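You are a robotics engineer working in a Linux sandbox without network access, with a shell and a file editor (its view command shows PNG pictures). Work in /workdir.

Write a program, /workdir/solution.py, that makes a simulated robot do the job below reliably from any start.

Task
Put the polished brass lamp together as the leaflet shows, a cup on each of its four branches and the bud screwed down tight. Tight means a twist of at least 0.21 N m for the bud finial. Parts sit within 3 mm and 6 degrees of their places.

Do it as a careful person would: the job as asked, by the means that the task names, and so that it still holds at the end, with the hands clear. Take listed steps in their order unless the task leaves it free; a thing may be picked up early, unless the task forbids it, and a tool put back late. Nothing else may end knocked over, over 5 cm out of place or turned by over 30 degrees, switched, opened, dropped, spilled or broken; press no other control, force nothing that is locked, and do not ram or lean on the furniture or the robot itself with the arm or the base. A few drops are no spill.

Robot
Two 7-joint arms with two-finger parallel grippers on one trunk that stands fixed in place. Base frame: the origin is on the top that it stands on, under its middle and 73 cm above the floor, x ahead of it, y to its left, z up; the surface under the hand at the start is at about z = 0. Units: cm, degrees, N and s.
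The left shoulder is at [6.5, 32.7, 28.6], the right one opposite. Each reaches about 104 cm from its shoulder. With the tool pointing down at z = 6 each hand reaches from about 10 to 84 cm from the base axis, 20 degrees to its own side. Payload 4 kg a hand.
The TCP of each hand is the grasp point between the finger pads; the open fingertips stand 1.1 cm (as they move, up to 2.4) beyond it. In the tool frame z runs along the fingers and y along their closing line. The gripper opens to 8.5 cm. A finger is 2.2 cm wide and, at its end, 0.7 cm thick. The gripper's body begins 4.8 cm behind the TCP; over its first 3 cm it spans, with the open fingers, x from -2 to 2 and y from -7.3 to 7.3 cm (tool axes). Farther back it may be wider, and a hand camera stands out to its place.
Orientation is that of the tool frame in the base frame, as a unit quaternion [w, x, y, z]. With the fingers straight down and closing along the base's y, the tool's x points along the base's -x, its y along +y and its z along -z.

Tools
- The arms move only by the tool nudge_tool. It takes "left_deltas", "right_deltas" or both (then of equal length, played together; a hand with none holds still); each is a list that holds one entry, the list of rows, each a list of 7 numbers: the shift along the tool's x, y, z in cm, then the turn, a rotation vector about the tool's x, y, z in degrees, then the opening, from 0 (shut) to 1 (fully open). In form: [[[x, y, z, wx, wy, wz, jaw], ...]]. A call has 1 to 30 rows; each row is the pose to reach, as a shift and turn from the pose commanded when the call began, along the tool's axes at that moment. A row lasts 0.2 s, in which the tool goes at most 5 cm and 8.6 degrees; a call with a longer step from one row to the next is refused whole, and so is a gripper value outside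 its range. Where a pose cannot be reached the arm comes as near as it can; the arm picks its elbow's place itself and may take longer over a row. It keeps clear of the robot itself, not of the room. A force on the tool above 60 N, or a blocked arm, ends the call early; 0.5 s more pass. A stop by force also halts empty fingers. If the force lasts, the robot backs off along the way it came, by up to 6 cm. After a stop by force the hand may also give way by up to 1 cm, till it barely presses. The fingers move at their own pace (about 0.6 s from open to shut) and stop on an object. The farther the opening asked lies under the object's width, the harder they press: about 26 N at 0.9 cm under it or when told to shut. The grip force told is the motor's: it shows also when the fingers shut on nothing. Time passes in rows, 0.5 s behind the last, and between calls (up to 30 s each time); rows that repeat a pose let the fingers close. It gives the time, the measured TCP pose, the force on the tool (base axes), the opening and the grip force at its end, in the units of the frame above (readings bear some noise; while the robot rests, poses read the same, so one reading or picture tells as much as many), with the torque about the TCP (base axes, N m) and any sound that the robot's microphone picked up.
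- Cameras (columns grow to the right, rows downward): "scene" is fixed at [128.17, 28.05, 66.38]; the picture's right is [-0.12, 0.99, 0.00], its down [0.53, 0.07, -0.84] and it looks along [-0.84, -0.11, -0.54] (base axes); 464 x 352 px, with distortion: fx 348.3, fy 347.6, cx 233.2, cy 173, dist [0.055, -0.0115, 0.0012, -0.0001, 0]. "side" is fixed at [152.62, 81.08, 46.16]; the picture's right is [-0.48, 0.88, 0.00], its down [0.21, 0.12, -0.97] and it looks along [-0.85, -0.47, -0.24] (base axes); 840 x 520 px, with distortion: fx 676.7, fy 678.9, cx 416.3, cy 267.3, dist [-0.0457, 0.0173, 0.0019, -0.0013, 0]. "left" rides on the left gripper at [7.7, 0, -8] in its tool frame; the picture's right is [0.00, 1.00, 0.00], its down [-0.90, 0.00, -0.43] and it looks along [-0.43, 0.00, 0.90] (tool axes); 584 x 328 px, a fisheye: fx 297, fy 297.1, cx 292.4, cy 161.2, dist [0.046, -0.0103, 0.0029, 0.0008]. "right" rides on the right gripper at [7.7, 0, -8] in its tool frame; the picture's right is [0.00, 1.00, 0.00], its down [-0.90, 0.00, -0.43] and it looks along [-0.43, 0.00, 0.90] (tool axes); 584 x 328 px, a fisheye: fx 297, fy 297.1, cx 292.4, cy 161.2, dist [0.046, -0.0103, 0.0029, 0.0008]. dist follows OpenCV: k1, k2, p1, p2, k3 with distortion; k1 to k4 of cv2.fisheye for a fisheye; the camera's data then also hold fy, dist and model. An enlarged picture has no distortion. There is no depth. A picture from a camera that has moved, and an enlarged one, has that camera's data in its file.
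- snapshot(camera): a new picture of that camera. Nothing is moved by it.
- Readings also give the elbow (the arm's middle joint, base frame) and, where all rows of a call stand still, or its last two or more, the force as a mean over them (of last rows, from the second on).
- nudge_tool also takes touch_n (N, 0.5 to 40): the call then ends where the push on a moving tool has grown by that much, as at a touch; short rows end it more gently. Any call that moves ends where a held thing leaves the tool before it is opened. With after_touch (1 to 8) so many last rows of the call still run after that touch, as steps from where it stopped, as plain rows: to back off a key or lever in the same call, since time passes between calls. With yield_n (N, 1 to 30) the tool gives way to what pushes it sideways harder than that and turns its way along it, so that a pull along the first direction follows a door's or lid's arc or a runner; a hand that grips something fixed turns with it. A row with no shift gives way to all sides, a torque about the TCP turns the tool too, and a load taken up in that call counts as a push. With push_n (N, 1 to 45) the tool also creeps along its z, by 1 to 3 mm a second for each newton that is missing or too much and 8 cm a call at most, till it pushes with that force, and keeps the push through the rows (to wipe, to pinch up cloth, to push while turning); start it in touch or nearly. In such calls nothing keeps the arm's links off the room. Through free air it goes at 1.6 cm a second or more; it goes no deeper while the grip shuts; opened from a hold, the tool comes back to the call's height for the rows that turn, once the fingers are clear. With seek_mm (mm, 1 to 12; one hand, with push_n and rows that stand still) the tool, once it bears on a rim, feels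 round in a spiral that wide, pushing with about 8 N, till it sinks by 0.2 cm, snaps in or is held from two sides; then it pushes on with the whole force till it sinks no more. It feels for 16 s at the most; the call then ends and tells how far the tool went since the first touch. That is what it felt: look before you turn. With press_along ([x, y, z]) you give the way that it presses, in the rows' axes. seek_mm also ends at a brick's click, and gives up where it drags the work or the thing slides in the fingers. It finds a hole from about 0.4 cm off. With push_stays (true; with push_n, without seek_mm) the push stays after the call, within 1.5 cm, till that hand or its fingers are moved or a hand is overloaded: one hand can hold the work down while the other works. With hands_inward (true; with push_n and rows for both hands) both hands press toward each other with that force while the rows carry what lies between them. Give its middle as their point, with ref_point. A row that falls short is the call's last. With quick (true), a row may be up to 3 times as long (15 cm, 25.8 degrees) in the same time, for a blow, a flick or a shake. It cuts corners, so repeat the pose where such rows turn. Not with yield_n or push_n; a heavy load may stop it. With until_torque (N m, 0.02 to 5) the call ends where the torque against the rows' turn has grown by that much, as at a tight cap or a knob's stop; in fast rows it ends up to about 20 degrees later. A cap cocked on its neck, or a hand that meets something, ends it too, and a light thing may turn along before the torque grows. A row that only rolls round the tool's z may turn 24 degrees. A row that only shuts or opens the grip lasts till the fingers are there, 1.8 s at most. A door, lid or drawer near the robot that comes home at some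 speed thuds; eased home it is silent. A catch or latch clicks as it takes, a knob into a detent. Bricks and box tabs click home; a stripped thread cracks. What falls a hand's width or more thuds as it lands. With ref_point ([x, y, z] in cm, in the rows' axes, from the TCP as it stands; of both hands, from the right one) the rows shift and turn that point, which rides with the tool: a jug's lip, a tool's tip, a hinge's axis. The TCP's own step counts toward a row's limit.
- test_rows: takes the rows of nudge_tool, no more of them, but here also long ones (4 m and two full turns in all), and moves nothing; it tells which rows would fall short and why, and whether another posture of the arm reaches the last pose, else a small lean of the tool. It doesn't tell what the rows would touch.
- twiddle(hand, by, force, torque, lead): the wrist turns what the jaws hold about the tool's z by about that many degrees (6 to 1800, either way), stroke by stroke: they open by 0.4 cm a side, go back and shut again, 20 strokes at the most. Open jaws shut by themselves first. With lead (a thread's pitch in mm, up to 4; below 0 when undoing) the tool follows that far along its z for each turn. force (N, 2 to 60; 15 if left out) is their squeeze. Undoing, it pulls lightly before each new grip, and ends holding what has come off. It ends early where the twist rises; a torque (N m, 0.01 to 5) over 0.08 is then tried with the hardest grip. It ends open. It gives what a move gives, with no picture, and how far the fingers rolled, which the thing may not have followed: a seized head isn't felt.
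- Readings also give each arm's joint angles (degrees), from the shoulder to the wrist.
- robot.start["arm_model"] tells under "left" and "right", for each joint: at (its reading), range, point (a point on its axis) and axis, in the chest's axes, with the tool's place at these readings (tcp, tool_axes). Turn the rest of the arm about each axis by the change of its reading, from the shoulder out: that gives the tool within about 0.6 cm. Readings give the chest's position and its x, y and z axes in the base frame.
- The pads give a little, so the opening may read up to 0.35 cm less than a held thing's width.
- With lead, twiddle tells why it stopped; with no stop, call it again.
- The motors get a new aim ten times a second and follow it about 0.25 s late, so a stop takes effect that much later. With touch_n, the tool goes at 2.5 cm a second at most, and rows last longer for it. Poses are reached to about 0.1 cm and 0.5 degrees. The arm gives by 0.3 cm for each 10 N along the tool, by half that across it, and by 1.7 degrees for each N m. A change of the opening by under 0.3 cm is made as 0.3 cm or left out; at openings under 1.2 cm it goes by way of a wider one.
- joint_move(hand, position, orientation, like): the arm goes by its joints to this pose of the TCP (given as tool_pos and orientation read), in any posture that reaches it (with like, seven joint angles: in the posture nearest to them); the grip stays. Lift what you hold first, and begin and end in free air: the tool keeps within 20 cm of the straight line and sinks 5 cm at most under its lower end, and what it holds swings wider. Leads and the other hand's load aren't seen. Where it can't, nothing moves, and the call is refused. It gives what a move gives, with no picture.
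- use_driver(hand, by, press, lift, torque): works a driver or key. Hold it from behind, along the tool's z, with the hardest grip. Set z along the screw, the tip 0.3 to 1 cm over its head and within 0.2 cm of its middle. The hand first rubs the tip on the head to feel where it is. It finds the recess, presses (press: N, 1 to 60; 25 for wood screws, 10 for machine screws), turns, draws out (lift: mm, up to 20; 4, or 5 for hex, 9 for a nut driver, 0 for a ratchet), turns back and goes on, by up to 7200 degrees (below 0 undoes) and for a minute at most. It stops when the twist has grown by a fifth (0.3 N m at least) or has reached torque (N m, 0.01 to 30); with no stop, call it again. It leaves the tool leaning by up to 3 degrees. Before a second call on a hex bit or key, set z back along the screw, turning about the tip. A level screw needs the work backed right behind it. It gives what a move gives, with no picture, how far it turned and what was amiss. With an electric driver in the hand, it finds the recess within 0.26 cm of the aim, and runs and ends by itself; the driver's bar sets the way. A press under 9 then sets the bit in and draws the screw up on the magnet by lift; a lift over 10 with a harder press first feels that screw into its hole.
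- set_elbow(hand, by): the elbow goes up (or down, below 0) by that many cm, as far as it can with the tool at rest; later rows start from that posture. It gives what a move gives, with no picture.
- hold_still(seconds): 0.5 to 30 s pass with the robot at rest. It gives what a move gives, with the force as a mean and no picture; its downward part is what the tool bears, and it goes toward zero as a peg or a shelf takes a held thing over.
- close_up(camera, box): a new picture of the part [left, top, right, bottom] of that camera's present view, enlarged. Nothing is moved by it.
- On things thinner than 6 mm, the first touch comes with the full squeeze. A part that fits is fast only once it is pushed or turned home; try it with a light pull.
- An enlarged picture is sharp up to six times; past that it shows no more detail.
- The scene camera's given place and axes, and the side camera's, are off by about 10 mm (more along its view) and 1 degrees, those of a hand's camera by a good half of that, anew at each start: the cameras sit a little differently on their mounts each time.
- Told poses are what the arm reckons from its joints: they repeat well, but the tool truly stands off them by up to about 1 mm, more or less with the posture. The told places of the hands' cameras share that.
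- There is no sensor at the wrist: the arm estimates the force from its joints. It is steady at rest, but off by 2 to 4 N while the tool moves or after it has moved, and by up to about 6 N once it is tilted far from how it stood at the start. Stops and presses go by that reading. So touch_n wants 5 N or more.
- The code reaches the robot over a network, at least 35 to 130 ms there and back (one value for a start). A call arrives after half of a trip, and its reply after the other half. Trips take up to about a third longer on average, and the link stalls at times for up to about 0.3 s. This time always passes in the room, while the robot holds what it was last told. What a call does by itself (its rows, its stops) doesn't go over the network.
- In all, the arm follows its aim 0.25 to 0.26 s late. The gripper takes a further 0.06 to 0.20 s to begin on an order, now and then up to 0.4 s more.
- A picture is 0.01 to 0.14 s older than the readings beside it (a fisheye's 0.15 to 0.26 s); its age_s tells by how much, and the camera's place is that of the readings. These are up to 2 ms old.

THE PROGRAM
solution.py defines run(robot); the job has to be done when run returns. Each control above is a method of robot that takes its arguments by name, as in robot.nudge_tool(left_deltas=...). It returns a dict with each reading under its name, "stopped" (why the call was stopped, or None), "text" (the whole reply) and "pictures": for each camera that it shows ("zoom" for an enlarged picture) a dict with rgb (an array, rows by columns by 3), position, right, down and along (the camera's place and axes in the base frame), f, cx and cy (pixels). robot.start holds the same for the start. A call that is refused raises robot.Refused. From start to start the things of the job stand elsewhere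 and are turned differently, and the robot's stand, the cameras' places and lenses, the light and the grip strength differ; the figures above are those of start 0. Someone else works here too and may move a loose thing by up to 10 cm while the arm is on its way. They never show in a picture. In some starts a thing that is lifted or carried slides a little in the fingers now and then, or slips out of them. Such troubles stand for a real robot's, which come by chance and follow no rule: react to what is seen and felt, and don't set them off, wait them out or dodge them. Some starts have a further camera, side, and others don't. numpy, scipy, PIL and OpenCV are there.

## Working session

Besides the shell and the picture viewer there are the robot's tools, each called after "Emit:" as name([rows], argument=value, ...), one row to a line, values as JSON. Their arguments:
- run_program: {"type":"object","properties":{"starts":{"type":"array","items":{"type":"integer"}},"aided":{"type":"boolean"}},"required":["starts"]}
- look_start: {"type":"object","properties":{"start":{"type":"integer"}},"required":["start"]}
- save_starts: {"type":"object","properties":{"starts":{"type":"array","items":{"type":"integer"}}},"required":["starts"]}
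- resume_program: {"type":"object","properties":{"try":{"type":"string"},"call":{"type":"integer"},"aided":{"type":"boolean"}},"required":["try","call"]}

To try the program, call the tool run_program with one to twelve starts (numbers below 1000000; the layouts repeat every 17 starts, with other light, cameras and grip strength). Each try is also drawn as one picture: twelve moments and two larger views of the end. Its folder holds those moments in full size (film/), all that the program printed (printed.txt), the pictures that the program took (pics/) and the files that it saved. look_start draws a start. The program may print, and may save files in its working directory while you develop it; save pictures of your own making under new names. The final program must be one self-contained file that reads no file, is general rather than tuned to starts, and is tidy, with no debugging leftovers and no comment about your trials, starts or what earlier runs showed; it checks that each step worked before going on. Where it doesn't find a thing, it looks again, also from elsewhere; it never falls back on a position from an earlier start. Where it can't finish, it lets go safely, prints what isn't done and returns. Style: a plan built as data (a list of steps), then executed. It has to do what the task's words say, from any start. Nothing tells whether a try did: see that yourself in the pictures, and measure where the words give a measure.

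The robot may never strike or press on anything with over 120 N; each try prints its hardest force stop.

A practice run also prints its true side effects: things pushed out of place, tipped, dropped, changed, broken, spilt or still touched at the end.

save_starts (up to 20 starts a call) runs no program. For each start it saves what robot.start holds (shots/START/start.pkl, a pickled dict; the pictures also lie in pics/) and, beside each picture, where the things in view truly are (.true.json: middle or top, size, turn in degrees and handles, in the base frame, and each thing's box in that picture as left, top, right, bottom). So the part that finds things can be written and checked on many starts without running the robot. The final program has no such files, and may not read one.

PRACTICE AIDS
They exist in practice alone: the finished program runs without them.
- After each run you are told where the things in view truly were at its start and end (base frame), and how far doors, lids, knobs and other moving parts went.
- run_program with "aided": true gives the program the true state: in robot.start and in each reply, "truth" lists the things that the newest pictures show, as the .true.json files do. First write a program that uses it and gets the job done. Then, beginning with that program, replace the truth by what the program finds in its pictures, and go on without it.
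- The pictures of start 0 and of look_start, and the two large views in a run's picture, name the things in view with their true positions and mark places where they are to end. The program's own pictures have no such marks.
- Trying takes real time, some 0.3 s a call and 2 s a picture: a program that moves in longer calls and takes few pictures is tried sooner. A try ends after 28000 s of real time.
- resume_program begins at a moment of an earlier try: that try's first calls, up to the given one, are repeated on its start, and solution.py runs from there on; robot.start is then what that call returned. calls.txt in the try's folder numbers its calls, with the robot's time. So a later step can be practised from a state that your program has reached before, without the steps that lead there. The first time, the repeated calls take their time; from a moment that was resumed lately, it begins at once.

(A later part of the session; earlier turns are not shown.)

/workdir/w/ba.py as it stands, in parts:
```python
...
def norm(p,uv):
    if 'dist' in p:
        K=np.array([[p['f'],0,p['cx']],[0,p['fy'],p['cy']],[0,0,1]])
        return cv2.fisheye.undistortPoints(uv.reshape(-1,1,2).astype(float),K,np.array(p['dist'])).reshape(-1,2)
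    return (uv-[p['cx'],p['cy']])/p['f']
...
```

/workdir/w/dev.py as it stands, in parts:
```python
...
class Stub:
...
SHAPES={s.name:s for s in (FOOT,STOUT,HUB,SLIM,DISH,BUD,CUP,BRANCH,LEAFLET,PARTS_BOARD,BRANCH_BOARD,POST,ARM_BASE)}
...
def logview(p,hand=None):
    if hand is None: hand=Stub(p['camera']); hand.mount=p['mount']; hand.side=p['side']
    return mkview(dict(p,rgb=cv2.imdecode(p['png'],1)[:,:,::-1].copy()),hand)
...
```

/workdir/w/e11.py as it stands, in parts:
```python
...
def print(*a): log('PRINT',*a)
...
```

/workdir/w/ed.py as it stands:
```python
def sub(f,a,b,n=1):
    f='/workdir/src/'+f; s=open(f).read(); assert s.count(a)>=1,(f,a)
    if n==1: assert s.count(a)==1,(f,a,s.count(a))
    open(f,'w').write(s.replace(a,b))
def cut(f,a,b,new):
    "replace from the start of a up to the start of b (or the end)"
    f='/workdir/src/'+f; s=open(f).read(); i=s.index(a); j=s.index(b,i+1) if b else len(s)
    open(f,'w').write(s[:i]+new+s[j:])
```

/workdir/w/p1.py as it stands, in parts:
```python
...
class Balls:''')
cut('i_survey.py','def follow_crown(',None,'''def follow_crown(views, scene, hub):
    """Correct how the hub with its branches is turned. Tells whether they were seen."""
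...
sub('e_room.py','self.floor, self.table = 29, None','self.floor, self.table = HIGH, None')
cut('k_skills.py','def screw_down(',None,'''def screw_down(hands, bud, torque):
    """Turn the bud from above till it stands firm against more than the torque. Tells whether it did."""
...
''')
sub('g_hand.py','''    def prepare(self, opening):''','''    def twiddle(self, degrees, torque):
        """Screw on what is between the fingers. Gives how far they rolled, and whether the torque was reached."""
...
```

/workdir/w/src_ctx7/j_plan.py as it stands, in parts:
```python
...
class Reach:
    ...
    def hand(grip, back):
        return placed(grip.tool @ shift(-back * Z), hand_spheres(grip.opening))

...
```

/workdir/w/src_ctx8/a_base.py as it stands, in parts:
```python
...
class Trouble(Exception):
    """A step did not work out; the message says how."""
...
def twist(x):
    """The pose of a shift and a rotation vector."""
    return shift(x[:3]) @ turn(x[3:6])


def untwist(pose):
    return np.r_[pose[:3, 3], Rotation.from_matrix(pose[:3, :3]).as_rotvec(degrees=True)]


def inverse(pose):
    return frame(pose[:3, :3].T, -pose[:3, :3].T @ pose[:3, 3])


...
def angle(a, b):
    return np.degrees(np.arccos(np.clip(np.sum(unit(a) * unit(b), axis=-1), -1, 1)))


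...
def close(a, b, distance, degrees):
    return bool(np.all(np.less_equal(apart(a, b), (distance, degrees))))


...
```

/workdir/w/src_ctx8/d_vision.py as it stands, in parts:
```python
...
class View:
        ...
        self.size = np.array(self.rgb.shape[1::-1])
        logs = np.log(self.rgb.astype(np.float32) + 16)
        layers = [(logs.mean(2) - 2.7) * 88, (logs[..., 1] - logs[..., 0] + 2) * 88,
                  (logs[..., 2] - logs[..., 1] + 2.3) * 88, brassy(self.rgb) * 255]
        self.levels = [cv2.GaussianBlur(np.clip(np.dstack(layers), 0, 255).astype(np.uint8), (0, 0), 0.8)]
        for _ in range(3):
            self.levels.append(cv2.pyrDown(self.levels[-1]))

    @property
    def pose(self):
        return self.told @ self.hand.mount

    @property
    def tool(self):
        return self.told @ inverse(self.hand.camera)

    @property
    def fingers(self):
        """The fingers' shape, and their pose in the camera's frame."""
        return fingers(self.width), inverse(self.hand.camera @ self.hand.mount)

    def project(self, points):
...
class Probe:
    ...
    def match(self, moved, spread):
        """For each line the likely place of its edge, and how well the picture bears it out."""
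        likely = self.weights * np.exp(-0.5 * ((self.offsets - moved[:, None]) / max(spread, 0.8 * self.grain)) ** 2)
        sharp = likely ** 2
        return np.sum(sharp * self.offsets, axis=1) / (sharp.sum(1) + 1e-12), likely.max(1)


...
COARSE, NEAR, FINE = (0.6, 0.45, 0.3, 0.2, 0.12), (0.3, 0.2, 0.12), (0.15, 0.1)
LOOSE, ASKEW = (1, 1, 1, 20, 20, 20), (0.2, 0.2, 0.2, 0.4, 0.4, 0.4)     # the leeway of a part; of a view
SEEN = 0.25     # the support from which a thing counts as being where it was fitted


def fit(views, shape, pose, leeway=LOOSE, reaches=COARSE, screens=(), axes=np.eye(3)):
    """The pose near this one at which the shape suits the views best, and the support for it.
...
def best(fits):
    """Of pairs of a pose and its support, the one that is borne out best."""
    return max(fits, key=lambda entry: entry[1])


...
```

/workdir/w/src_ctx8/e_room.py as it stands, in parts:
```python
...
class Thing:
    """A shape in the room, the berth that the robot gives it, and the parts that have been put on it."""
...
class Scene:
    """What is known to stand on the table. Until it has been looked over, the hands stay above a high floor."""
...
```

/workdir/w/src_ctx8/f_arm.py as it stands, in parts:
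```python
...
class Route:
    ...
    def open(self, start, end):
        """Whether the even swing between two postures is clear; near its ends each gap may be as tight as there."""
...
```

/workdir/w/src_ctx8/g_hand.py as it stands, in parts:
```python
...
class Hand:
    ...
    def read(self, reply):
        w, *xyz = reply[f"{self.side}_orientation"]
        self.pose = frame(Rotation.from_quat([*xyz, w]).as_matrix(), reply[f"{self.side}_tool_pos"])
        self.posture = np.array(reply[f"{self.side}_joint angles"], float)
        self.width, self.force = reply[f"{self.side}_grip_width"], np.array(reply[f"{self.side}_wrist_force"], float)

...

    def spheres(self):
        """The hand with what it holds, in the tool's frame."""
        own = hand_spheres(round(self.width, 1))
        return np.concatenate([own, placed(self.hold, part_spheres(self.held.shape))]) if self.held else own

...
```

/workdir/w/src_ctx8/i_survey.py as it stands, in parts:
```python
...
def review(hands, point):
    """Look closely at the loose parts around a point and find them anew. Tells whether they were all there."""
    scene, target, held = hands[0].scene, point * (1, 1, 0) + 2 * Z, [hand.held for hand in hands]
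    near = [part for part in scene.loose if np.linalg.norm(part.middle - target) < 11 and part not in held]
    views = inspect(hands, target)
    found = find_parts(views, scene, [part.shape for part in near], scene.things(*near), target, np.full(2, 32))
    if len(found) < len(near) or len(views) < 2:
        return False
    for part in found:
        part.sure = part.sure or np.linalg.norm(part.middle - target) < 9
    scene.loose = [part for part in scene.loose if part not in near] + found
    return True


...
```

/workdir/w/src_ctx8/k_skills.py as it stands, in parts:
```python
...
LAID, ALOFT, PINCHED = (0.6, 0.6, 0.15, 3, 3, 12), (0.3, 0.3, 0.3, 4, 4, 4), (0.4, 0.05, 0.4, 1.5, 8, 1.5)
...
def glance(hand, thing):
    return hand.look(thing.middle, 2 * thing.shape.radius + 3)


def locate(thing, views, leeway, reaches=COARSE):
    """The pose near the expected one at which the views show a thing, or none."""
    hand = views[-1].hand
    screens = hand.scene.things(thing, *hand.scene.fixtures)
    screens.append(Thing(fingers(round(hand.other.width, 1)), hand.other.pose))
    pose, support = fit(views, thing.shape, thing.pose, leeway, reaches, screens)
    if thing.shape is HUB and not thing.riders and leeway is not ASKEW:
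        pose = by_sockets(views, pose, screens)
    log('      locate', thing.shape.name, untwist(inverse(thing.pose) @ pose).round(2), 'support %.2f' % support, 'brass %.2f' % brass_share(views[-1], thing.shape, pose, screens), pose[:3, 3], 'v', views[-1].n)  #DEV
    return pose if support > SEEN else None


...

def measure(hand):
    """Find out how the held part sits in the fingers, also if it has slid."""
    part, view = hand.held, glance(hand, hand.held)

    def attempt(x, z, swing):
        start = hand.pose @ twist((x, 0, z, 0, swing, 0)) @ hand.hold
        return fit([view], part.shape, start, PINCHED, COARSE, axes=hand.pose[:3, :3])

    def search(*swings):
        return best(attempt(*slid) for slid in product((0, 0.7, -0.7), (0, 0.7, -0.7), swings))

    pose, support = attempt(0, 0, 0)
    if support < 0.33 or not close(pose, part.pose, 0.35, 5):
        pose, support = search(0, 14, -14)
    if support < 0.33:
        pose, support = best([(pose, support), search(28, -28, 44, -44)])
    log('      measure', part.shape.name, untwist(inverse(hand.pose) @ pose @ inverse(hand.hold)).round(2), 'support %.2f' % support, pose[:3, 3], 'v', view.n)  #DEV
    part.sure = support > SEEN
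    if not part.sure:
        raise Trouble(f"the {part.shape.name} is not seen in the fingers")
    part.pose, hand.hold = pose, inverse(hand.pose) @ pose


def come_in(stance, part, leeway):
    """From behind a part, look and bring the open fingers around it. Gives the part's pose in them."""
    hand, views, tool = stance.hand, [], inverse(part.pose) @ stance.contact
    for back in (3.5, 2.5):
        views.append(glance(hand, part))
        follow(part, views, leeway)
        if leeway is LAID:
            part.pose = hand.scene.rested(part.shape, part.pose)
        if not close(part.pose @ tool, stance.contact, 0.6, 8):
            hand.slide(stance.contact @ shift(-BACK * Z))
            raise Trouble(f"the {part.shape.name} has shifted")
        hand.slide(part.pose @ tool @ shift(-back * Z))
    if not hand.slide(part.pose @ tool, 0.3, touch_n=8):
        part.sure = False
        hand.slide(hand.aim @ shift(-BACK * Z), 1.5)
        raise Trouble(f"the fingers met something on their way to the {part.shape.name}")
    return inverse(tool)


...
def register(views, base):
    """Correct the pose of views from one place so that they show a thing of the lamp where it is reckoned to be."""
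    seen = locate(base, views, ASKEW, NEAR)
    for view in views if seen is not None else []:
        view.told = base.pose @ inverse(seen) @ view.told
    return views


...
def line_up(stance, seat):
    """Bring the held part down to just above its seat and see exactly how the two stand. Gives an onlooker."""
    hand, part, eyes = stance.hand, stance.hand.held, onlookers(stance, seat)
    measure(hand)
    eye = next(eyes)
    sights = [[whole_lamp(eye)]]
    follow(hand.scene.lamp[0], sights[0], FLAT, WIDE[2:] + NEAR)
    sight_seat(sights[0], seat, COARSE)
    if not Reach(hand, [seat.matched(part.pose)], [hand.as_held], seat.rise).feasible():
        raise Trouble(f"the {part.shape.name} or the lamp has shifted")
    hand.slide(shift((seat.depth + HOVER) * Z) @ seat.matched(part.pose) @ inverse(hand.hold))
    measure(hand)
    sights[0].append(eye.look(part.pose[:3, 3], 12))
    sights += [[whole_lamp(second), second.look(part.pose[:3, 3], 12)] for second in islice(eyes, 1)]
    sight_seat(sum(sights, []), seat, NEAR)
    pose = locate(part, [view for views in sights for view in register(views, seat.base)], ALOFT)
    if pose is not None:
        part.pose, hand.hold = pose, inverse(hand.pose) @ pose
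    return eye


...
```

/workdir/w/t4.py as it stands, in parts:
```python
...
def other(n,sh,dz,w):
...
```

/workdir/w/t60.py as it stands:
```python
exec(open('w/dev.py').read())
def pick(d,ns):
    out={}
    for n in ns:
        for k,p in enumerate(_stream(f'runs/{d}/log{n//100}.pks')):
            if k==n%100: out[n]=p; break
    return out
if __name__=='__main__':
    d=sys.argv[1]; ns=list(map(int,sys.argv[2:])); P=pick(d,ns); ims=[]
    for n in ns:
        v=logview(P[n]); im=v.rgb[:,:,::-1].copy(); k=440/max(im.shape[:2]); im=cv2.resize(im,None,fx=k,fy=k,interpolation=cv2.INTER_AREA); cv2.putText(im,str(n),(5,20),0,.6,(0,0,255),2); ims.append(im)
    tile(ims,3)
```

```bash
cd /workdir && python - <<'E'
exec(open('w/ed.py').read())
cut('k_skills.py','def measure(hand):','def come_in(','''def find_held(hand, views, leeway):
    """Correct how the held part sits in the fingers, also if it has slid. Tells whether the views show it."""
    part = hand.held
    screens = [*hand.scene.stand, *hand.scene.lamp] + [hand.fingers] * (views[0].hand is not hand)

    def attempt(x, z, swing):
        start = hand.pose @ twist((x, 0, z, 0, swing, 0)) @ hand.hold
        return fit(views, part.shape, start, leeway, COARSE, screens, hand.pose[:3, :3])

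    def search(*swings):
        pose, support = best(attempt(*slid) for slid in product((0, 0.7, -0.7), (0, 0.7, -0.7), swings))
        return pose, support if support > PLAIN else support - 0.06      # a faint match may be one by chance

    pose, support = attempt(0, 0, 0)
    if support < PLAIN or not close(pose, part.pose, 0.35, 5):
        pose, support = best([(pose, support), search(0, 14, -14)])
    if support < PLAIN:
        pose, support = best([(pose, support), search(28, -28, 44, -44)])
    log('      measure', len(views), part.shape.name, untwist(inverse(hand.pose) @ pose @ inverse(hand.hold)).round(2), 'support %.2f' % support, pose[:3, 3], 'v', views[-1].n)  #DEV
    if support > SEEN:
        part.pose, hand.hold = pose, inverse(hand.pose) @ pose
    return support > SEEN


def measure(hand):
    """Look at the held part with the hand's own camera."""
    part = hand.held
    part.sure = find_held(hand, [glance(hand, part)], PINCHED)
    if not part.sure:
        raise Trouble(f"the {part.shape.name} is not seen in the fingers")


''')
sub('k_skills.py','''    screens = hand.scene.things(thing, *hand.scene.fixtures)
    screens.append(Thing(fingers(round(hand.other.width, 1)), hand.other.pose))
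''','''    screens = [*hand.scene.things(thing, *hand.scene.fixtures), hand.other.fingers]
''')
sub('k_skills.py','''    pose = locate(part, [view for views in sights for view in register(views, seat.base)], ALOFT)
    if pose is not None:
        part.pose, hand.hold = pose, inverse(hand.pose) @ pose
''','''    find_held(hand, [register(views, seat.base)[-1] for views in sights], ALOFT)
''')
sub('d_vision.py','''SEEN = 0.25     # the support from which a thing counts as being where it was fitted
''','''SEEN, PLAIN = 0.25, 0.35      # the support from which a thing counts as being where it was fitted; beyond doubt
''')
sub('g_hand.py','''    def spheres(self):
''','''    @property
    def fingers(self):
        return Thing(fingers(round(self.width, 1)), self.pose)

    def spheres(self):
''')
sub('i_survey.py','''        part.sure = part.sure or np.linalg.norm(part.middle - target) < 9
''','''        known = any(old.sure and old.shape is part.shape and np.linalg.norm(old.middle - part.middle) < 1 for old in near)
        part.sure = part.sure or known or np.linalg.norm(part.middle - target) < 9
''')
E
cat > w/t62.py <<'E'
exec(open('w/t60.py').read().split("if __name__")[0])
import re
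def log(*a): print('   ',*a)
# offline: the onlookers' verdict at the hover, from the own measure's result
def thing(a,b): return Thing(SHAPES[a],b)
for d in sys.argv[1:]:
    L=[l for l in open(f'runs/{d}/trace.txt',errors='ignore') if re.match(r'      (measure|locate|short)',l)]
    jobs=[]
    for i,l in enumerate(L):
        if l.startswith('      short') and L[i-1].startswith('      locate') and not L[i-2].startswith('      short'):
            j=max(k for k in range(i) if L[k].startswith('      measure')); jobs.append((int(L[j].split()[-1]),int(L[i-1].split()[-1]),L[i-1].strip()))
    for m,last,line in jobs:
        ns=[m-1,m+1]+([m+2,m+3] if last>m+1 else []); P=pick(d,ns+[m]); hs={}
        def mk(p):
            h=hs.setdefault(p['side'],Stub(p['camera'])); h.mount=p['mount']; h.side=p['side']; v=logview(p,h); v.n=0; return v
        V={n:mk(P[n]) for n in ns}; own=mk(P[m]); hand=own.hand
        name=P[m]['held'][0]; sh=SHAPES[name]; T=P[m]['T']
        things=P[last]['things']; k=min((k for k,(a,b) in enumerate(things) if a==name),key=lambda k:np.linalg.norm(things[k][1][:3,3]-T[:3,3]))
        part=thing(*things[k]); sc=Scene(); sc.lamp=[thing(a,b) for i,(a,b) in enumerate(things) if i!=k and a in('foot','stout stem','hub','slim stem','dish','bud','branch','cup') and (b[2,3]>4 or a=='foot')]
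        hand.scene,hand.held,hand.pose,hand.hold=sc,part,T,inverse(T)@part.pose; hand.fingers=Thing(fingers(round(P[m]['w'],1)),T)
        if 'branch' not in name and len(sys.argv)>3: continue
        print(d[4:],line[:80]); t=time.time()
        find_held(hand,[V[n] for n in ns[1::2]],ALOFT); print('      %.1fs'%(time.time()-t),'world',(part.pose-things[k][1])[:3,3].round(2))
E
OMP_NUM_THREADS=1 python w/t62.py 025_start2 025_start13 025_start4 | cut -c1-130
```

```text
start2 locate branch [-0.1   0.02 -0.11 -1.   -0.39 -0.08] support 0.29 brass 0.85 [36.
          measure 2 branch [-0.11 -0.08  0.13 -1.1   0.45  0.25] support 0.52 [36.581 14.8   14.9  ] v 0
      0.1s world [-0.1   0.05 -0.13]
start2 locate branch [-0.01 -0.13 -0.16 -0.15 -0.94  0.88] support 0.33 brass 0.90 [35.
          measure 2 branch [-0.07  0.11  0.15  0.3   0.67 -0.94] support 0.53 [35.305 16.967 14.888] v 0
      0.1s world [ 0.12 -0.06 -0.17]
start2 locate branch [-0.01  0.07  0.02  1.5   0.28 -2.76] support 0.17 brass 0.35 [34.
          measure 2 branch [ -0.65  -0.05   0.97   1.09 -44.7   -0.91] support 0.43 [32.871 15.854 14.918] v 0
      3.8s world [-1.7   0.57 -3.34]
start2 locate branch [ 0.03  0.05  0.01  0.38 -0.26 -0.38] support 0.47 brass 0.93 [32.
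          measure 2 branch [ 0.01  0.08  0.05  0.62  0.79 -0.57] support 0.58 [32.761 15.775 15.03 ] v 0
      0.1s world [-0.02  0.1  -0.1 ]
start2 locate branch [-0.08 -0.06 -0.21  0.92 -1.39  0.5 ] support 0.36 brass 0.85 [34.
          measure 2 branch [-0.08  0.08  0.2   0.39  1.14 -0.7 ] support 0.52 [34.237 13.619 15.086] v 0
      0.1s world [-0.05  0.1  -0.21]
start13 locate branch [ 0.   -0.15 -0.09  0.94  0.25  0.21] support 0.33 brass 0.85 [38.
          measure 2 branch [ 0.    0.1   0.12  0.31 -0.13  0.61] support 0.47 [38.111  7.106 15.008] v 0
      0.1s world [ 0.05 -0.06 -0.11]
start13 locate branch [-0.17  0.04 -0.17  2.19  2.09 -0.16] support 0.05 brass 0.31 [37.
          measure 2 branch [ -0.04  -0.02   0.26  -0.2  -41.97  -0.49] support 0.51 [35.301  6.796 14.99 ] v 0
      3.5s world [-1.53  0.92 -2.46]
start13 locate branch [ 0.12  0.15  0.2  -0.64  1.33 -0.84] support 0.48 brass 0.91 [35.
          measure 2 branch [-0.15 -0.03 -0.04 -1.73  1.05  1.18] support 0.48 [35.135  6.538 15.208] v 0
      0.1s world [-0.15 -0.04  0.1 ]
start13 locate branch [ 0.01 -0.11  0.04 -0.26  1.64 -0.35] support 0.33 brass 0.87 [36.
          measure 2 branch [-0.1  -0.08  0.03  0.53  1.61  0.52] support 0.48 [36.01   4.072 15.193] v 0
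      0.1s world [-0.09  0.05  0.01]
start13 locate branch [ 0.35  0.01 -0.15 -1.68  1.5  -0.17] support 0.28 brass 0.82 [38.
          measure 2 branch [-0.45  0.06  0.2   0.98  1.73  0.51] support 0.49 [38.955  4.762 14.924] v 0
      1.6s world [ 0.29 -0.15 -0.18]
start4 locate branch [ 0.01 -0.05  0.05  0.96 -0.08 -0.65] support 0.37 brass 0.83 [ 30
          measure 2 branch [-0.02  0.07 -0.03  0.64 -0.05  0.55] support 0.55 [ 30.145 -18.309  15.149] v 0
      0.1s world [-0.   -0.03  0.04]
start4 locate branch [ 0.03 -0.01  0.15 -1.66  1.83 -0.8 ] support 0.26 brass 0.90 [ 27
          measure 2 branch [-0.16 -0.05 -0.1   0.48  1.26  0.89] support 0.39 [ 27.736 -16.57   15.112] v 0
      0.1s world [0.03 0.12 0.1 ]
start4 locate branch [ 0.01 -0.21 -0.11  0.83 -0.68  0.36] support 0.31 brass 0.83 [ 26
          measure 2 branch [-0.06  0.21  0.11  0.52  0.63 -0.47] support 0.41 [ 26.419 -18.821  15.146] v 0
      0.1s world [-0.01  0.19 -0.13]
start4 locate branch [-0.13  0.21 -0.1   0.06 -1.29 -0.96] support 0.25 brass 0.92 [ 28
          measure 2 branch [-0.2  -0.16  0.08 -0.06  1.11  0.81] support 0.43 [ 28.703 -20.137  14.943] v 0
      0.1s world [ 0.15  0.19 -0.12]
```

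```bash
cd /workdir && python - <<'E'
exec(open('w/ed.py').read())
cut('i_survey.py','''    for part in found:
        known =''','''    scene.loose = [part for part in scene.loose if part not in near]''','''    for k, part in enumerate(found):
        if np.linalg.norm(part.middle - target) < 9:
            part.sure = True
        else:       # at the rim of the views, what was seen well before is better
            found[k] = next((old for old in near if old.sure and old.shape is part.shape
                             and np.linalg.norm(old.middle - part.middle) < 1), part)
''')
sub('k_skills.py','''    find_held(hand, [register(views, seat.base)[-1] for views in sights], ALOFT)
''','''    find_held(hand, [register(views, seat.base)[-1] for views in sights], ALOFT)
    if angle(part.pose[:3, 2], Z) > 8:
        raise Trouble(f"the {part.shape.name} has turned in the fingers")
''')
E
cat w/build.sh; cat src/a_base.py src/b_shapes.py src/c_parts.py
```

```text
#!/bin/bash
# build.sh [experiment file]: development build with logging; build.sh final: the final program
cd /workdir
if [ "$1" == final ]; then cat src/[a-z]_*.py | grep -v '#DEV$' > solution.py; else cat src/[a-z]_*.py w/devtail.py $1 > solution.py; fi
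python -c "import ast;ast.parse(open('/workdir/solution.py').read())" && wc -l solution.py
"""Put the branched brass lamp together, in the order of its leaflet.

The parts are found by fitting their shapes to the pictures of the hand cameras. Each is gripped in a way that
also suits its seat (if need be after standing it up or passing it to the other hand), measured in the fingers,
lowered by touch, and looked at again before the next step begins. Units: cm, degrees, N.
"""
from contextlib import suppress
from copy import copy
from dataclasses import dataclass, field, replace
from functools import cache, lru_cache
from itertools import islice, product

import cv2
import numpy as np
from scipy.optimize import least_squares, linear_sum_assignment
from scipy.sparse.csgraph import dijkstra
from scipy.spatial.distance import cdist
from scipy.spatial.transform import Rotation

X, Y, Z = np.eye(3)


class Trouble(Exception):
    """A step did not work out; the message says how."""


# ---------------------------------------------------------------------------------------------------- poses

def unit(v):
    v = np.asarray(v, float)
    return v / np.maximum(np.linalg.norm(v, axis=-1, keepdims=True), 1e-9)


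def frame(axes=np.eye(3), origin=(0, 0, 0)):
    pose = np.eye(4)
    pose[:3, :3], pose[:3, 3] = axes, origin
    return pose


def shift(v):
    return frame(origin=v)


def turn(vector):
    """The pose that turns by a rotation vector."""
    return frame(cv2.Rodrigues(np.radians(np.asarray(vector, float)))[0])


def twist(x):
    """The pose of a shift and a rotation vector."""
    return shift(x[:3]) @ turn(x[3:6])


def untwist(pose):
    return np.r_[pose[:3, 3], Rotation.from_matrix(pose[:3, :3]).as_rotvec(degrees=True)]


def inverse(pose):
    return frame(pose[:3, :3].T, -pose[:3, :3].T @ pose[:3, 3])


def apply(pose, points):
    return np.asarray(points, float) @ pose[:3, :3].T + pose[:3, 3]


def angle(a, b):
    return np.degrees(np.arccos(np.clip(np.sum(unit(a) * unit(b), axis=-1), -1, 1)))


def apart(a, b):
    """The distance and the angle between two poses."""
    x = untwist(inverse(a) @ b)
    return np.linalg.norm(x[:3]), np.linalg.norm(x[3:])


def close(a, b, distance, degrees):
    return bool(np.all(np.less_equal(apart(a, b), (distance, degrees))))


def tipped(pose, axis, about=(0, 0, 0)):
    """The pose turned the shortest way, about a point of its own, till its z runs along the axis."""
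    pivot = apply(pose, about)
    vector = unit(np.cross(pose[:3, 2], axis)) * angle(pose[:3, 2], axis)
    return shift(pivot) @ turn(vector) @ shift(-pivot) @ pose


def between(a, b, step, degrees):
    """Poses on the straight way from a (left out) to b."""
    x = untwist(inverse(a) @ b)
    count = int(max(np.linalg.norm(x[:3]) / step, np.linalg.norm(x[3:]) / degrees)) + 1
    return [a @ twist(x * k / count) for k in range(1, count + 1)]


# --------------------------------------------------------------------------------------------------- shapes

class Outline:
    """A counter-clockwise polygon with a table of the signed distances to it."""

    def __init__(self, corners):
        self.corners = np.array(corners, float)
        self.sides = np.roll(self.corners, -1, axis=0) - self.corners
        self.normals = unit(self.sides[:, ::-1] * (1, -1))
        size = np.ptp(self.corners, axis=0)
        self.cell = float(np.clip(size.max() / 400, 0.02, 0.1))
        self.low = self.corners.min(0) - 3
        filled = np.zeros(((size[::-1] + 6) / self.cell).astype(int), np.uint8)
        cv2.fillPoly(filled, [np.int32((self.corners - self.low) / self.cell * 16)], 1, shift=4)
        self.table = (cv2.distanceTransform(1 - filled, cv2.DIST_L2, 5)
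                      - cv2.distanceTransform(filled, cv2.DIST_L2, 5) + 0.5) * self.cell

    def distance(self, a, b):
        a, b = (a - self.low[0]) / self.cell + 0.5, (b - self.low[1]) / self.cell + 0.5
        i, j = np.clip(a, 0, self.table.shape[1] - 1), np.clip(b, 0, self.table.shape[0] - 1)
        return self.table[j.astype(int), i.astype(int)] + np.maximum(abs(a - i), abs(b - j)) * self.cell

    def walk(self, step):
        """Evenly spaced points of the rim, and the side that each lies on."""
        counts = np.ceil(np.linalg.norm(self.sides, axis=1) / step).astype(int)
        side = np.repeat(np.arange(len(counts)), counts)
        share = np.concatenate([(np.arange(n) + 0.5) / n for n in counts])
        return self.corners[side] + share[:, None] * self.sides[side], side


class Piece:
    """A simple solid. Its creases are rows of a point, the tangent and the normals of the two faces."""

    def place(self, pose, skin, creases, brass):
        self.pose, self.back, self.brass = pose, inverse(pose), brass
        self.skin, self.creases = apply(pose, skin), creases
        self.middle = (skin.min(0) + skin.max(0)) / 2
        self.radius = np.linalg.norm(skin - self.middle, axis=1).max() + 0.2

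    def moved(self, pose):
        twin = copy(self)
        twin.place(pose @ self.pose, apply(self.back, self.skin), self.creases, self.brass)
        return twin

    def distance(self, points):
        return self.own_distance(apply(self.back, points))

    def contours(self, eye):
        return np.zeros((0, 4, 3))

    def edges(self, eye):
        """Edges that face the eye: point, tangent, outward direction, and whether the solid ends there."""
        eye = apply(self.back, eye)
        facing = np.einsum("nkj,nj->nk", self.creases[:, 2:], eye - self.creases[:, 0]) > 0
        contours = self.contours(eye)
        rows = np.concatenate([self.creases[facing.any(1)], contours])
        rim = np.r_[~facing.all(1)[facing.any(1)], np.ones(len(contours), bool)]
        axes = self.pose[:3, :3].T
        return apply(self.pose, rows[:, 0]), rows[:, 1] @ axes, unit(rows[:, 2] + rows[:, 3]) @ axes, rim

    def hides(self, points, eye, margin):
        """Which of the points lie behind this piece as seen from the eye."""
        points, eye = apply(self.back, points), apply(self.back, eye)
        rays = unit(eye - points)
        nearest = np.sum((self.middle - points) * rays, axis=1)
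        half = np.sqrt(np.maximum(self.radius ** 2 - np.sum((self.middle - points) ** 2, axis=1) + nearest ** 2, 0))
        first, last = np.maximum(nearest - half, 0.1), np.minimum(nearest + half, np.linalg.norm(eye - points, axis=1))
        hidden = last > first
        reach = first[hidden, None] + (last - first)[hidden, None] * np.linspace(0, 1, 32) ** 1.3
        probes = points[hidden, None] + reach[..., None] * rays[hidden, None]
        hidden[hidden] = self.own_distance(probes).min(1) < margin
        return hidden


class Lathe(Piece):
    """A turned solid about z; its profile is a list of (radius, height) from the bottom outward and up."""

    def __init__(self, profile, pose=np.eye(4), step=0.22, brass=True):
        self.profile = Outline(profile)
        self.section = Outline([(r or -2, z) for r, z in profile])
        self.line, self.side = self.profile.walk(step)
        on_face = self.line[:, 0] > 0
        self.line, self.side = self.line[on_face], self.side[on_face]
        normals, creases = self.profile.normals, []
        for (r, z), before, after in zip(profile, np.roll(normals, 1, axis=0), normals):
            if r > 0 and before @ after < 0.8:
                out = self.spokes(r, step)
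                creases.append(np.stack([r * out + z * Z, np.cross(Z, out), before[0] * out + before[1] * Z,
                                         after[0] * out + after[1] * Z], axis=1))
        skin = np.concatenate([r * self.spokes(r, step) + z * Z for r, z in [*self.line, *profile]])
        self.place(pose, skin, np.concatenate(creases), brass)

    @staticmethod
    def spokes(radius, step):
        a = np.linspace(0, 2 * np.pi, max(12, int(2 * np.pi * radius / step)), endpoint=False)
        return np.c_[np.cos(a), np.sin(a), 0 * a]

    def own_distance(self, p):
        return self.section.distance(np.hypot(p[..., 0], p[..., 1]), p[..., 2])

    def contours(self, eye):
        (r, z), (nr, nz) = self.line.T, self.profile.normals[self.side].T
        with np.errstate(divide="ignore", invalid="ignore"):
            cosine = (nr * r - nz * (eye[2] - z)) / (nr * np.hypot(eye[0], eye[1]))
        keep = np.tile(np.flatnonzero((abs(cosine) < 0.98) & (nr > 0)), 2)
        a = np.arctan2(eye[1], eye[0]) + np.arccos(cosine[keep]) * np.repeat([1, -1], len(keep) // 2)
        out = np.c_[np.cos(a), np.sin(a), 0 * a]
        r, z, nr, nz = (v[keep, None] for v in (r, z, nr, nz))
        return np.stack([r * out + z * Z, nr * Z - nz * out, nr * out + nz * Z, nr * out + nz * Z], axis=1)


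class Prism(Piece):
    """A counter-clockwise polygon in x and z, drawn out evenly to both sides along y."""

    def __init__(self, corners, thickness, pose=np.eye(4), step=0.22, brass=True):
        self.section, self.half = Outline(corners), thickness / 2
        line, side = self.section.walk(step)
        rim, along, out, corner, normal = (np.insert(v, 1, 0, axis=1) for v in (
            line, unit(self.section.sides[side]), self.section.normals[side], self.section.corners,
            self.section.normals))
        creases = [np.stack([rim + s * self.half * Y, along, out, 0 * out + s * Y], axis=1) for s in (1, -1)]
        depths = np.linspace(-self.half, self.half, int(thickness / step) + 2)
        sharp = np.sum(normal * np.roll(normal, 1, axis=0), axis=1) < 0.6
        creases += [np.stack([corner + y * Y, 0 * corner + Y, normal, np.roll(normal, 1, axis=0)], axis=1)[sharp]
                    for y in depths[1:-1]]
        grid = np.array(list(product(np.arange(corner[:, 0].min(), corner[:, 0].max(), step), [0],
                                     np.arange(corner[:, 2].min(), corner[:, 2].max(), step))))
        face = grid[self.section.distance(grid[:, 0], grid[:, 2]) < 0]
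        skin = [np.r_[rim, corner] + y * Y for y in depths] + [face + self.half * Y, face - self.half * Y]
        self.place(pose, np.concatenate(skin), np.concatenate(creases), brass)

    def own_distance(self, p):
        return np.maximum(self.section.distance(p[..., 0], p[..., 2]), abs(p[..., 1]) - self.half)


def block(low, high, **options):
    (x0, y0, z0), (x1, y1, z1) = low, high
    return Prism([(x0, z0), (x1, z0), (x1, z1), (x0, z1)], y1 - y0, shift((y0 + y1) / 2 * Y), **options)


class Marks:
    """Straight edges that can be seen from one side only."""

    def __init__(self, segments, side, count=5):
        starts, ends = np.array(segments, float).transpose(1, 0, 2)[:, :, None]
        self.points = (starts + (ends - starts) * np.linspace(0.15, 0.85, count)[:, None]).reshape(-1, 3)
        self.tangents, self.middle = np.repeat(unit(ends - starts)[:, 0], count, axis=0), self.points.mean(0)
        self.side, self.brass = side, False

    def edges(self, eye):
        seen = (eye - self.points) @ self.side > 0
        return self.points[seen], self.tangents[seen], np.tile(self.side, (seen.sum(), 1)), ~seen[seen]


class Shape:
    """A rigid thing made of pieces, with marks on it such as the rims of sockets."""

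    def __init__(self, name, *pieces, marks=()):
        self.name, self.pieces, self.marks = name, pieces, marks
        self.skin = np.concatenate([piece.skin for piece in pieces])
        self.corners = np.array(list(product(*zip(self.skin.min(0), self.skin.max(0)))))
        self.middle = self.corners.mean(0)
        self.radius = np.linalg.norm(self.skin - self.middle, axis=1).max()
        self.height = self.skin[:, 2].max()

    def distance(self, points):
        return np.min([piece.distance(points) for piece in self.pieces], axis=0)

    def hides(self, points, eye, margin):
        return np.any([piece.hides(points, eye, margin) for piece in self.pieces], axis=0)

    def edges(self, eye):
        """Visible edges: point, tangent, outward direction, and whether brass ends there."""
        found = []
        for piece in [*self.pieces, *self.marks]:
            points, tangents, out, rim = piece.edges(eye)
            found.append((points, tangents, out, rim & piece.brass))
        points, tangents, out, rim = map(np.concatenate, zip(*found))
        lifted = points + 2 * max(piece.section.cell for piece in self.pieces) * out
        seen = (self.distance(lifted) > 0) & ~self.hides(lifted, eye, 0)
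        return points[seen], tangents[seen], out[seen], rim[seen]


# ---------------------------------------------------------------------------------------------------- parts

BORE = 0.45
PITCH = 1.5     # of the rod's thread, in mm
PIN = np.array([7.3, 0, 2.4])       # where a cup sits, from the top of the branch's tenon


def bored(*outside):
    return Lathe([(BORE, 0), *outside, (BORE, outside[-1][1])])


FOOT = Shape(
    "foot",
    Lathe([(0, 0), (6.78, 0), (6.77, 0.7), (6.11, 1.05), (6.08, 1.37), (4.98, 2.4), (2.4, 3.28), (1.44, 4.35),
           (1.87, 4.8), (1.9, 5.4), (0, 5.4)], step=0.35),
    Lathe([(0, 5.4), (0.395, 5.4), (0.395, 20.02), (0.3, 20.2), (0, 20.2)], step=0.3, brass=False))
STOUT = Shape("stout stem", bored((1.7, 0), (1.7, 0.4), (1.26, 0.7), (2.1, 1.45), (2.1, 2.7), (1.15, 3.4), (1.6, 3.7), (1.6, 4)))
SOCKETS = [turn(90 * k * Z) @ shift((1.9, 0, 2.2)) for k in range(4)]
MOUTH = np.array([(0.525, 0.425, 0), (-0.525, 0.425, 0), (-0.525, -0.425, 0), (0.525, -0.425, 0)])
MOUTHS = Marks([apply(socket, MOUTH[[k - 1, k]]) for socket, k in product(SOCKETS, range(4))], Z)
HUB = Shape("hub", bored((2.7, 0), (2.9, 0.3), (2.9, 2.2)), marks=[MOUTHS])
SLIM = Shape("slim stem", bored((1.2, 0), (1.2, 0.4), (0.8, 0.7), (0.8, 2), (1.15, 2.3), (0.8, 2.6), (1.3, 3.3), (1.3, 4.6),
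                                (1.1, 5)))
DISH = Shape("dish", bored((1.6, 0), (3.1, 0.25), (4.3, 1.28), (3.1, 0.5), (1.1, 0.3), (1.1, 2.4)))
BUD = Shape("bud", Lathe([(0, 0), (1.1, 0), (1.1, 0.3), (1.5, 0.6), (1.5, 1.8), (0.8, 2.3), (1.15, 3.1), (0.62, 4.1),
                          (0.13, 5.2), (0, 5.2)]))
CUP = Shape(
    "cup",
    Lathe([(0, 0), (1.2, 0), (1.2, 0.2), (0.66, 0.5), (0.66, 1.2), (2.1, 1.8), (2.2, 2.8), (2, 2.8), (1.9, 2),
           (0.38, 1.4), (0, 1.4)]),
    Lathe([(0, 1.4), (0.36, 1.4), (0.12, 2.7), (0, 2.7)], brass=False))
BRANCH = Shape(
    "branch",
    Prism([(-0.36, -1.7), (0.36, -1.7), (0.51, -1.52), (0.51, 0), (-0.51, 0), (-0.51, -1.52)], 0.8),
    Prism([(-0.46, 0), (0.47, 0), (0.54, 0.66), (1.03, 1.26), (1.92, 1.42), (2.85, 0.81), (3.77, -0.21), (5.02, -0.77),
           (6.45, -0.53), (7.42, 0.54), (7.65, 2.05), (6.94, 2.05), (6.76, 0.84), (6.11, 0.13), (5.14, 0), (4.22, 0.44),
           (3.6, 1.15), (4.38, 1.93), (4.55, 3.26), (3.23, 2.99), (2.58, 1.95), (2.11, 2.25), (0.61, 2.02), (-0.29, 1.04)],
          0.7),
    Lathe([(0, 1.9), (0.42, 1.9), (0.89, 2.19), (0.89, 2.4), (0.28, 2.4), (0.28, 3.18), (0.17, 3.4), (0, 3.4)],
          shift(PIN[0] * X)))
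KIT = [STOUT, HUB, SLIM, DISH, BUD, *[BRANCH] * 4, *[CUP] * 4]
LYING = {STOUT: 90, HUB: 90, SLIM: 88, DISH: 25, BUD: 106, CUP: 62}      # the tilt of a part that has fallen over

# The pale sides of the open fingers' pads, in the tool's frame.
PADS = Marks([np.multiply(segment, (1, side, 1)) for side in (1, -1) for segment in (
    [(1.1, 4.43, -2.65), (1.1, 4.43, 0.65)], [(1.1, 4.95, -2.65), (1.1, 4.95, 0.65)],
    [(1.1, 4.43, -2.65), (1.1, 4.95, -2.65)], [(1, 4.43, 0.92), (1, 4.95, 0.92)])], X, 8)
PAD_MIDDLES = np.array([(1.1, 4.7, -1), (1.1, -4.7, -1)])


def fingertip(width):
    """How far the fingertips stand beyond the TCP; they swing forward as they close."""
    return np.sqrt(5.715 ** 2 - (width / 2 - 0.49) ** 2) - 3.25


@lru_cache(maxsize=24)
def fingers(width):
    """Both fingers with their links, in the tool's frame."""
    y, tip = width / 2, fingertip(width)
    knuckle = (5.7 + 0.141 * width, -5.5 - 0.36 * width)
    pad = [(y, tip), (y, tip - 3.8), (y + 1.3, tip - 3.8), (y + 1.3, tip - 1.1), (y + 1.15, tip - 0.65),
           (y + 0.7, tip - 0.65), (y + 0.7, tip)]
    links = [(y + 0.1, tip - 3.8), (y + 0.1, tip - 4.9), (0.7, -8.4), (knuckle[0] - 1, knuckle[1] - 0.8), knuckle,
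             (y + 2.75, tip - 4.4), (y + 1.3, tip - 3.5)]
    pieces = Prism(pad, 2.2, step=0.6, brass=False), Prism(links, 3.2, step=0.6, brass=False)
    return Shape("fingers", *(piece.moved(turn(side * Z)) for side in (90, -90) for piece in pieces))
```

```bash
cd /workdir && for f in src/[a-z]_*.py; do awk -v f=$f 'length>120 && !/#DEV$/ {print f":"NR": "length" "$0}' $f; done; grep -n '#DEV' src/[a-z]_*.py | cut -c1-80; python -m pyflakes --version; python -m pycodestyle --version; cat w/e11.py
```

```text
src/c_parts.py:17: 129 STOUT = Shape("stout stem", bored((1.7, 0), (1.7, 0.4), (1.26, 0.7), (2.1, 1.45), (2.1, 2.7), (1.15, 3.4), (1.6, 3.7), (1.6, 4)))
src/c_parts.py:22: 124 SLIM = Shape("slim stem", bored((1.2, 0), (1.2, 0.4), (0.8, 0.7), (0.8, 2), (1.15, 2.3), (0.8, 2.6), (1.3, 3.3), (1.3, 4.6),
src/c_parts.py:37: 123            (3.6, 1.15), (4.38, 1.93), (4.55, 3.26), (3.23, 2.99), (2.58, 1.95), (2.11, 2.25), (0.61, 2.02), (-0.29, 1.04)],
src/g_hand.py:103: 121         if opening > self.opening and clearance(placed(self.pose, hand_spheres(opening)), self.obstacles(), GRAZE) < 0.3:
src/g_hand.py:138: 124             stops = Route(self.arm, self.spheres(), self.obstacles(), self.scene.floor).find(self.posture, posture, refused)
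src/h_find.py:63: 122     for shape, worth, yaws, depth in ((FOOT, (-1, -1, 0, 1), [0], np.inf), (LEAFLET, (-1, -1, 1, 0), range(0, 360, 4), 6),
src/h_find.py:192: 122     return [Thing(shape, scene.rested(shape, pose), sure=plain and pose[2, 2] > 0.95) for shape, _, pose, plain in chosen]
src/i_survey.py:22: 121     tools = np.array([hand.looking(target, bearing(azimuth, slant), distance, bearing(azimuth + roll, 90) + 0.1 * Z, pan)
src/j_plan.py:86: 124         n, flip = np.nonzero(np.isinf(costs[live]) & np.isfinite(np.take_along_axis(strain, swivel[..., None], -1)[..., 0]))
src/j_plan.py:140: 123                 yield Stance(self.hand, self.grips[k], self.poses[n // 2], self.outer[k, n], self.upper[k, n], costs[k, n])
src/j_plan.py:144: 125         return self.ranked(np.repeat(extra + np.zeros(len(self.poses)), 2) + abs(self.upper - self.hand.posture).max(-1) / 60
src/j_plan.py:272: 122                       in product([(48, 0, 24), (44, 16, 26), (44, -16, 26), (36, 0, 36)], range(0, 360, 30), (25, 50, 75),
src/j_plan.py:279: 126     extra = [grip.cost + seating.onward(grip, upper) + np.repeat(costs[fair], 2) for grip, upper in zip(choice, taking.upper)]
src/l_job.py:124: 124             doubtful = [part for part in scene.loose if not part.sure and all(part is not hand.held for hand in self.hands)]
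src/i_survey.py:84:    log('      calibrated', agreeing, len(seen), len(showing)
src/i_survey.py:124:    log('      crown', untwist(inverse(hub.pose) @ pose).rou
src/i_survey.py:141:        log('      lamp support %.2f' % support, _pp(pose)) 
src/k_skills.py:21:    log('      locate', thing.shape.name, untwist(inverse(thi
src/k_skills.py:52:    log('      measure', len(views), part.shape.name, untwist
src/k_skills.py:265:    log('      home?', pose is not None and np.round(seat.of
src/k_skills.py:282:        log('      short %.2f' % height())  #DEV
src/k_skills.py:293:        log('      pushed %.2f' % height())  #DEV
src/l_job.py:164:        log('   take', stance.hand.side, _pp(part.pose), 'lean 
src/l_job.py:175:        log('   seated', untwist(inverse(seat.matched(part.pose
src/l_job.py:193:            _checkpoint(self)  #DEV
src/l_job.py:199:                log('TROUBLE', trouble)  #DEV
import traceback
def print(*a): log('PRINT',*a)
def devrun(robot,last=99):
    robot,job=_job(robot)
    try:
        for _ in range(len(PLAN)+8):
            if not job.left_to_do() or PLAN.index(job.left_to_do()[0])>=last: break
            step=job.left_to_do()[0]; TAG[0]=step.name; log('STEP',step.name); job.do(step); _save()
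            if step is PLAN[0]: log('found',[(p.shape.name,p.middle.round(1).tolist(),round(angle(p.pose[:3,2],Z)),p.sure) for p in job.scene.loose])
        log('ALL DONE' if not job.left_to_do() else 'NOT DONE')
    except Exception:
        log(traceback.format_exc()[-1500:])
    try: job.withdraw()
    except Exception: log(traceback.format_exc()[-1500:])
    _save(); log('real',_tm.time()-_T0,'cpu',_tm.process_time(),'MB',__import__('resource').getrusage(0).ru_maxrss//1024)
def run(robot): devrun(robot)
python3.13: No module named pyflakes
python3.13: No module named pycodestyle
```

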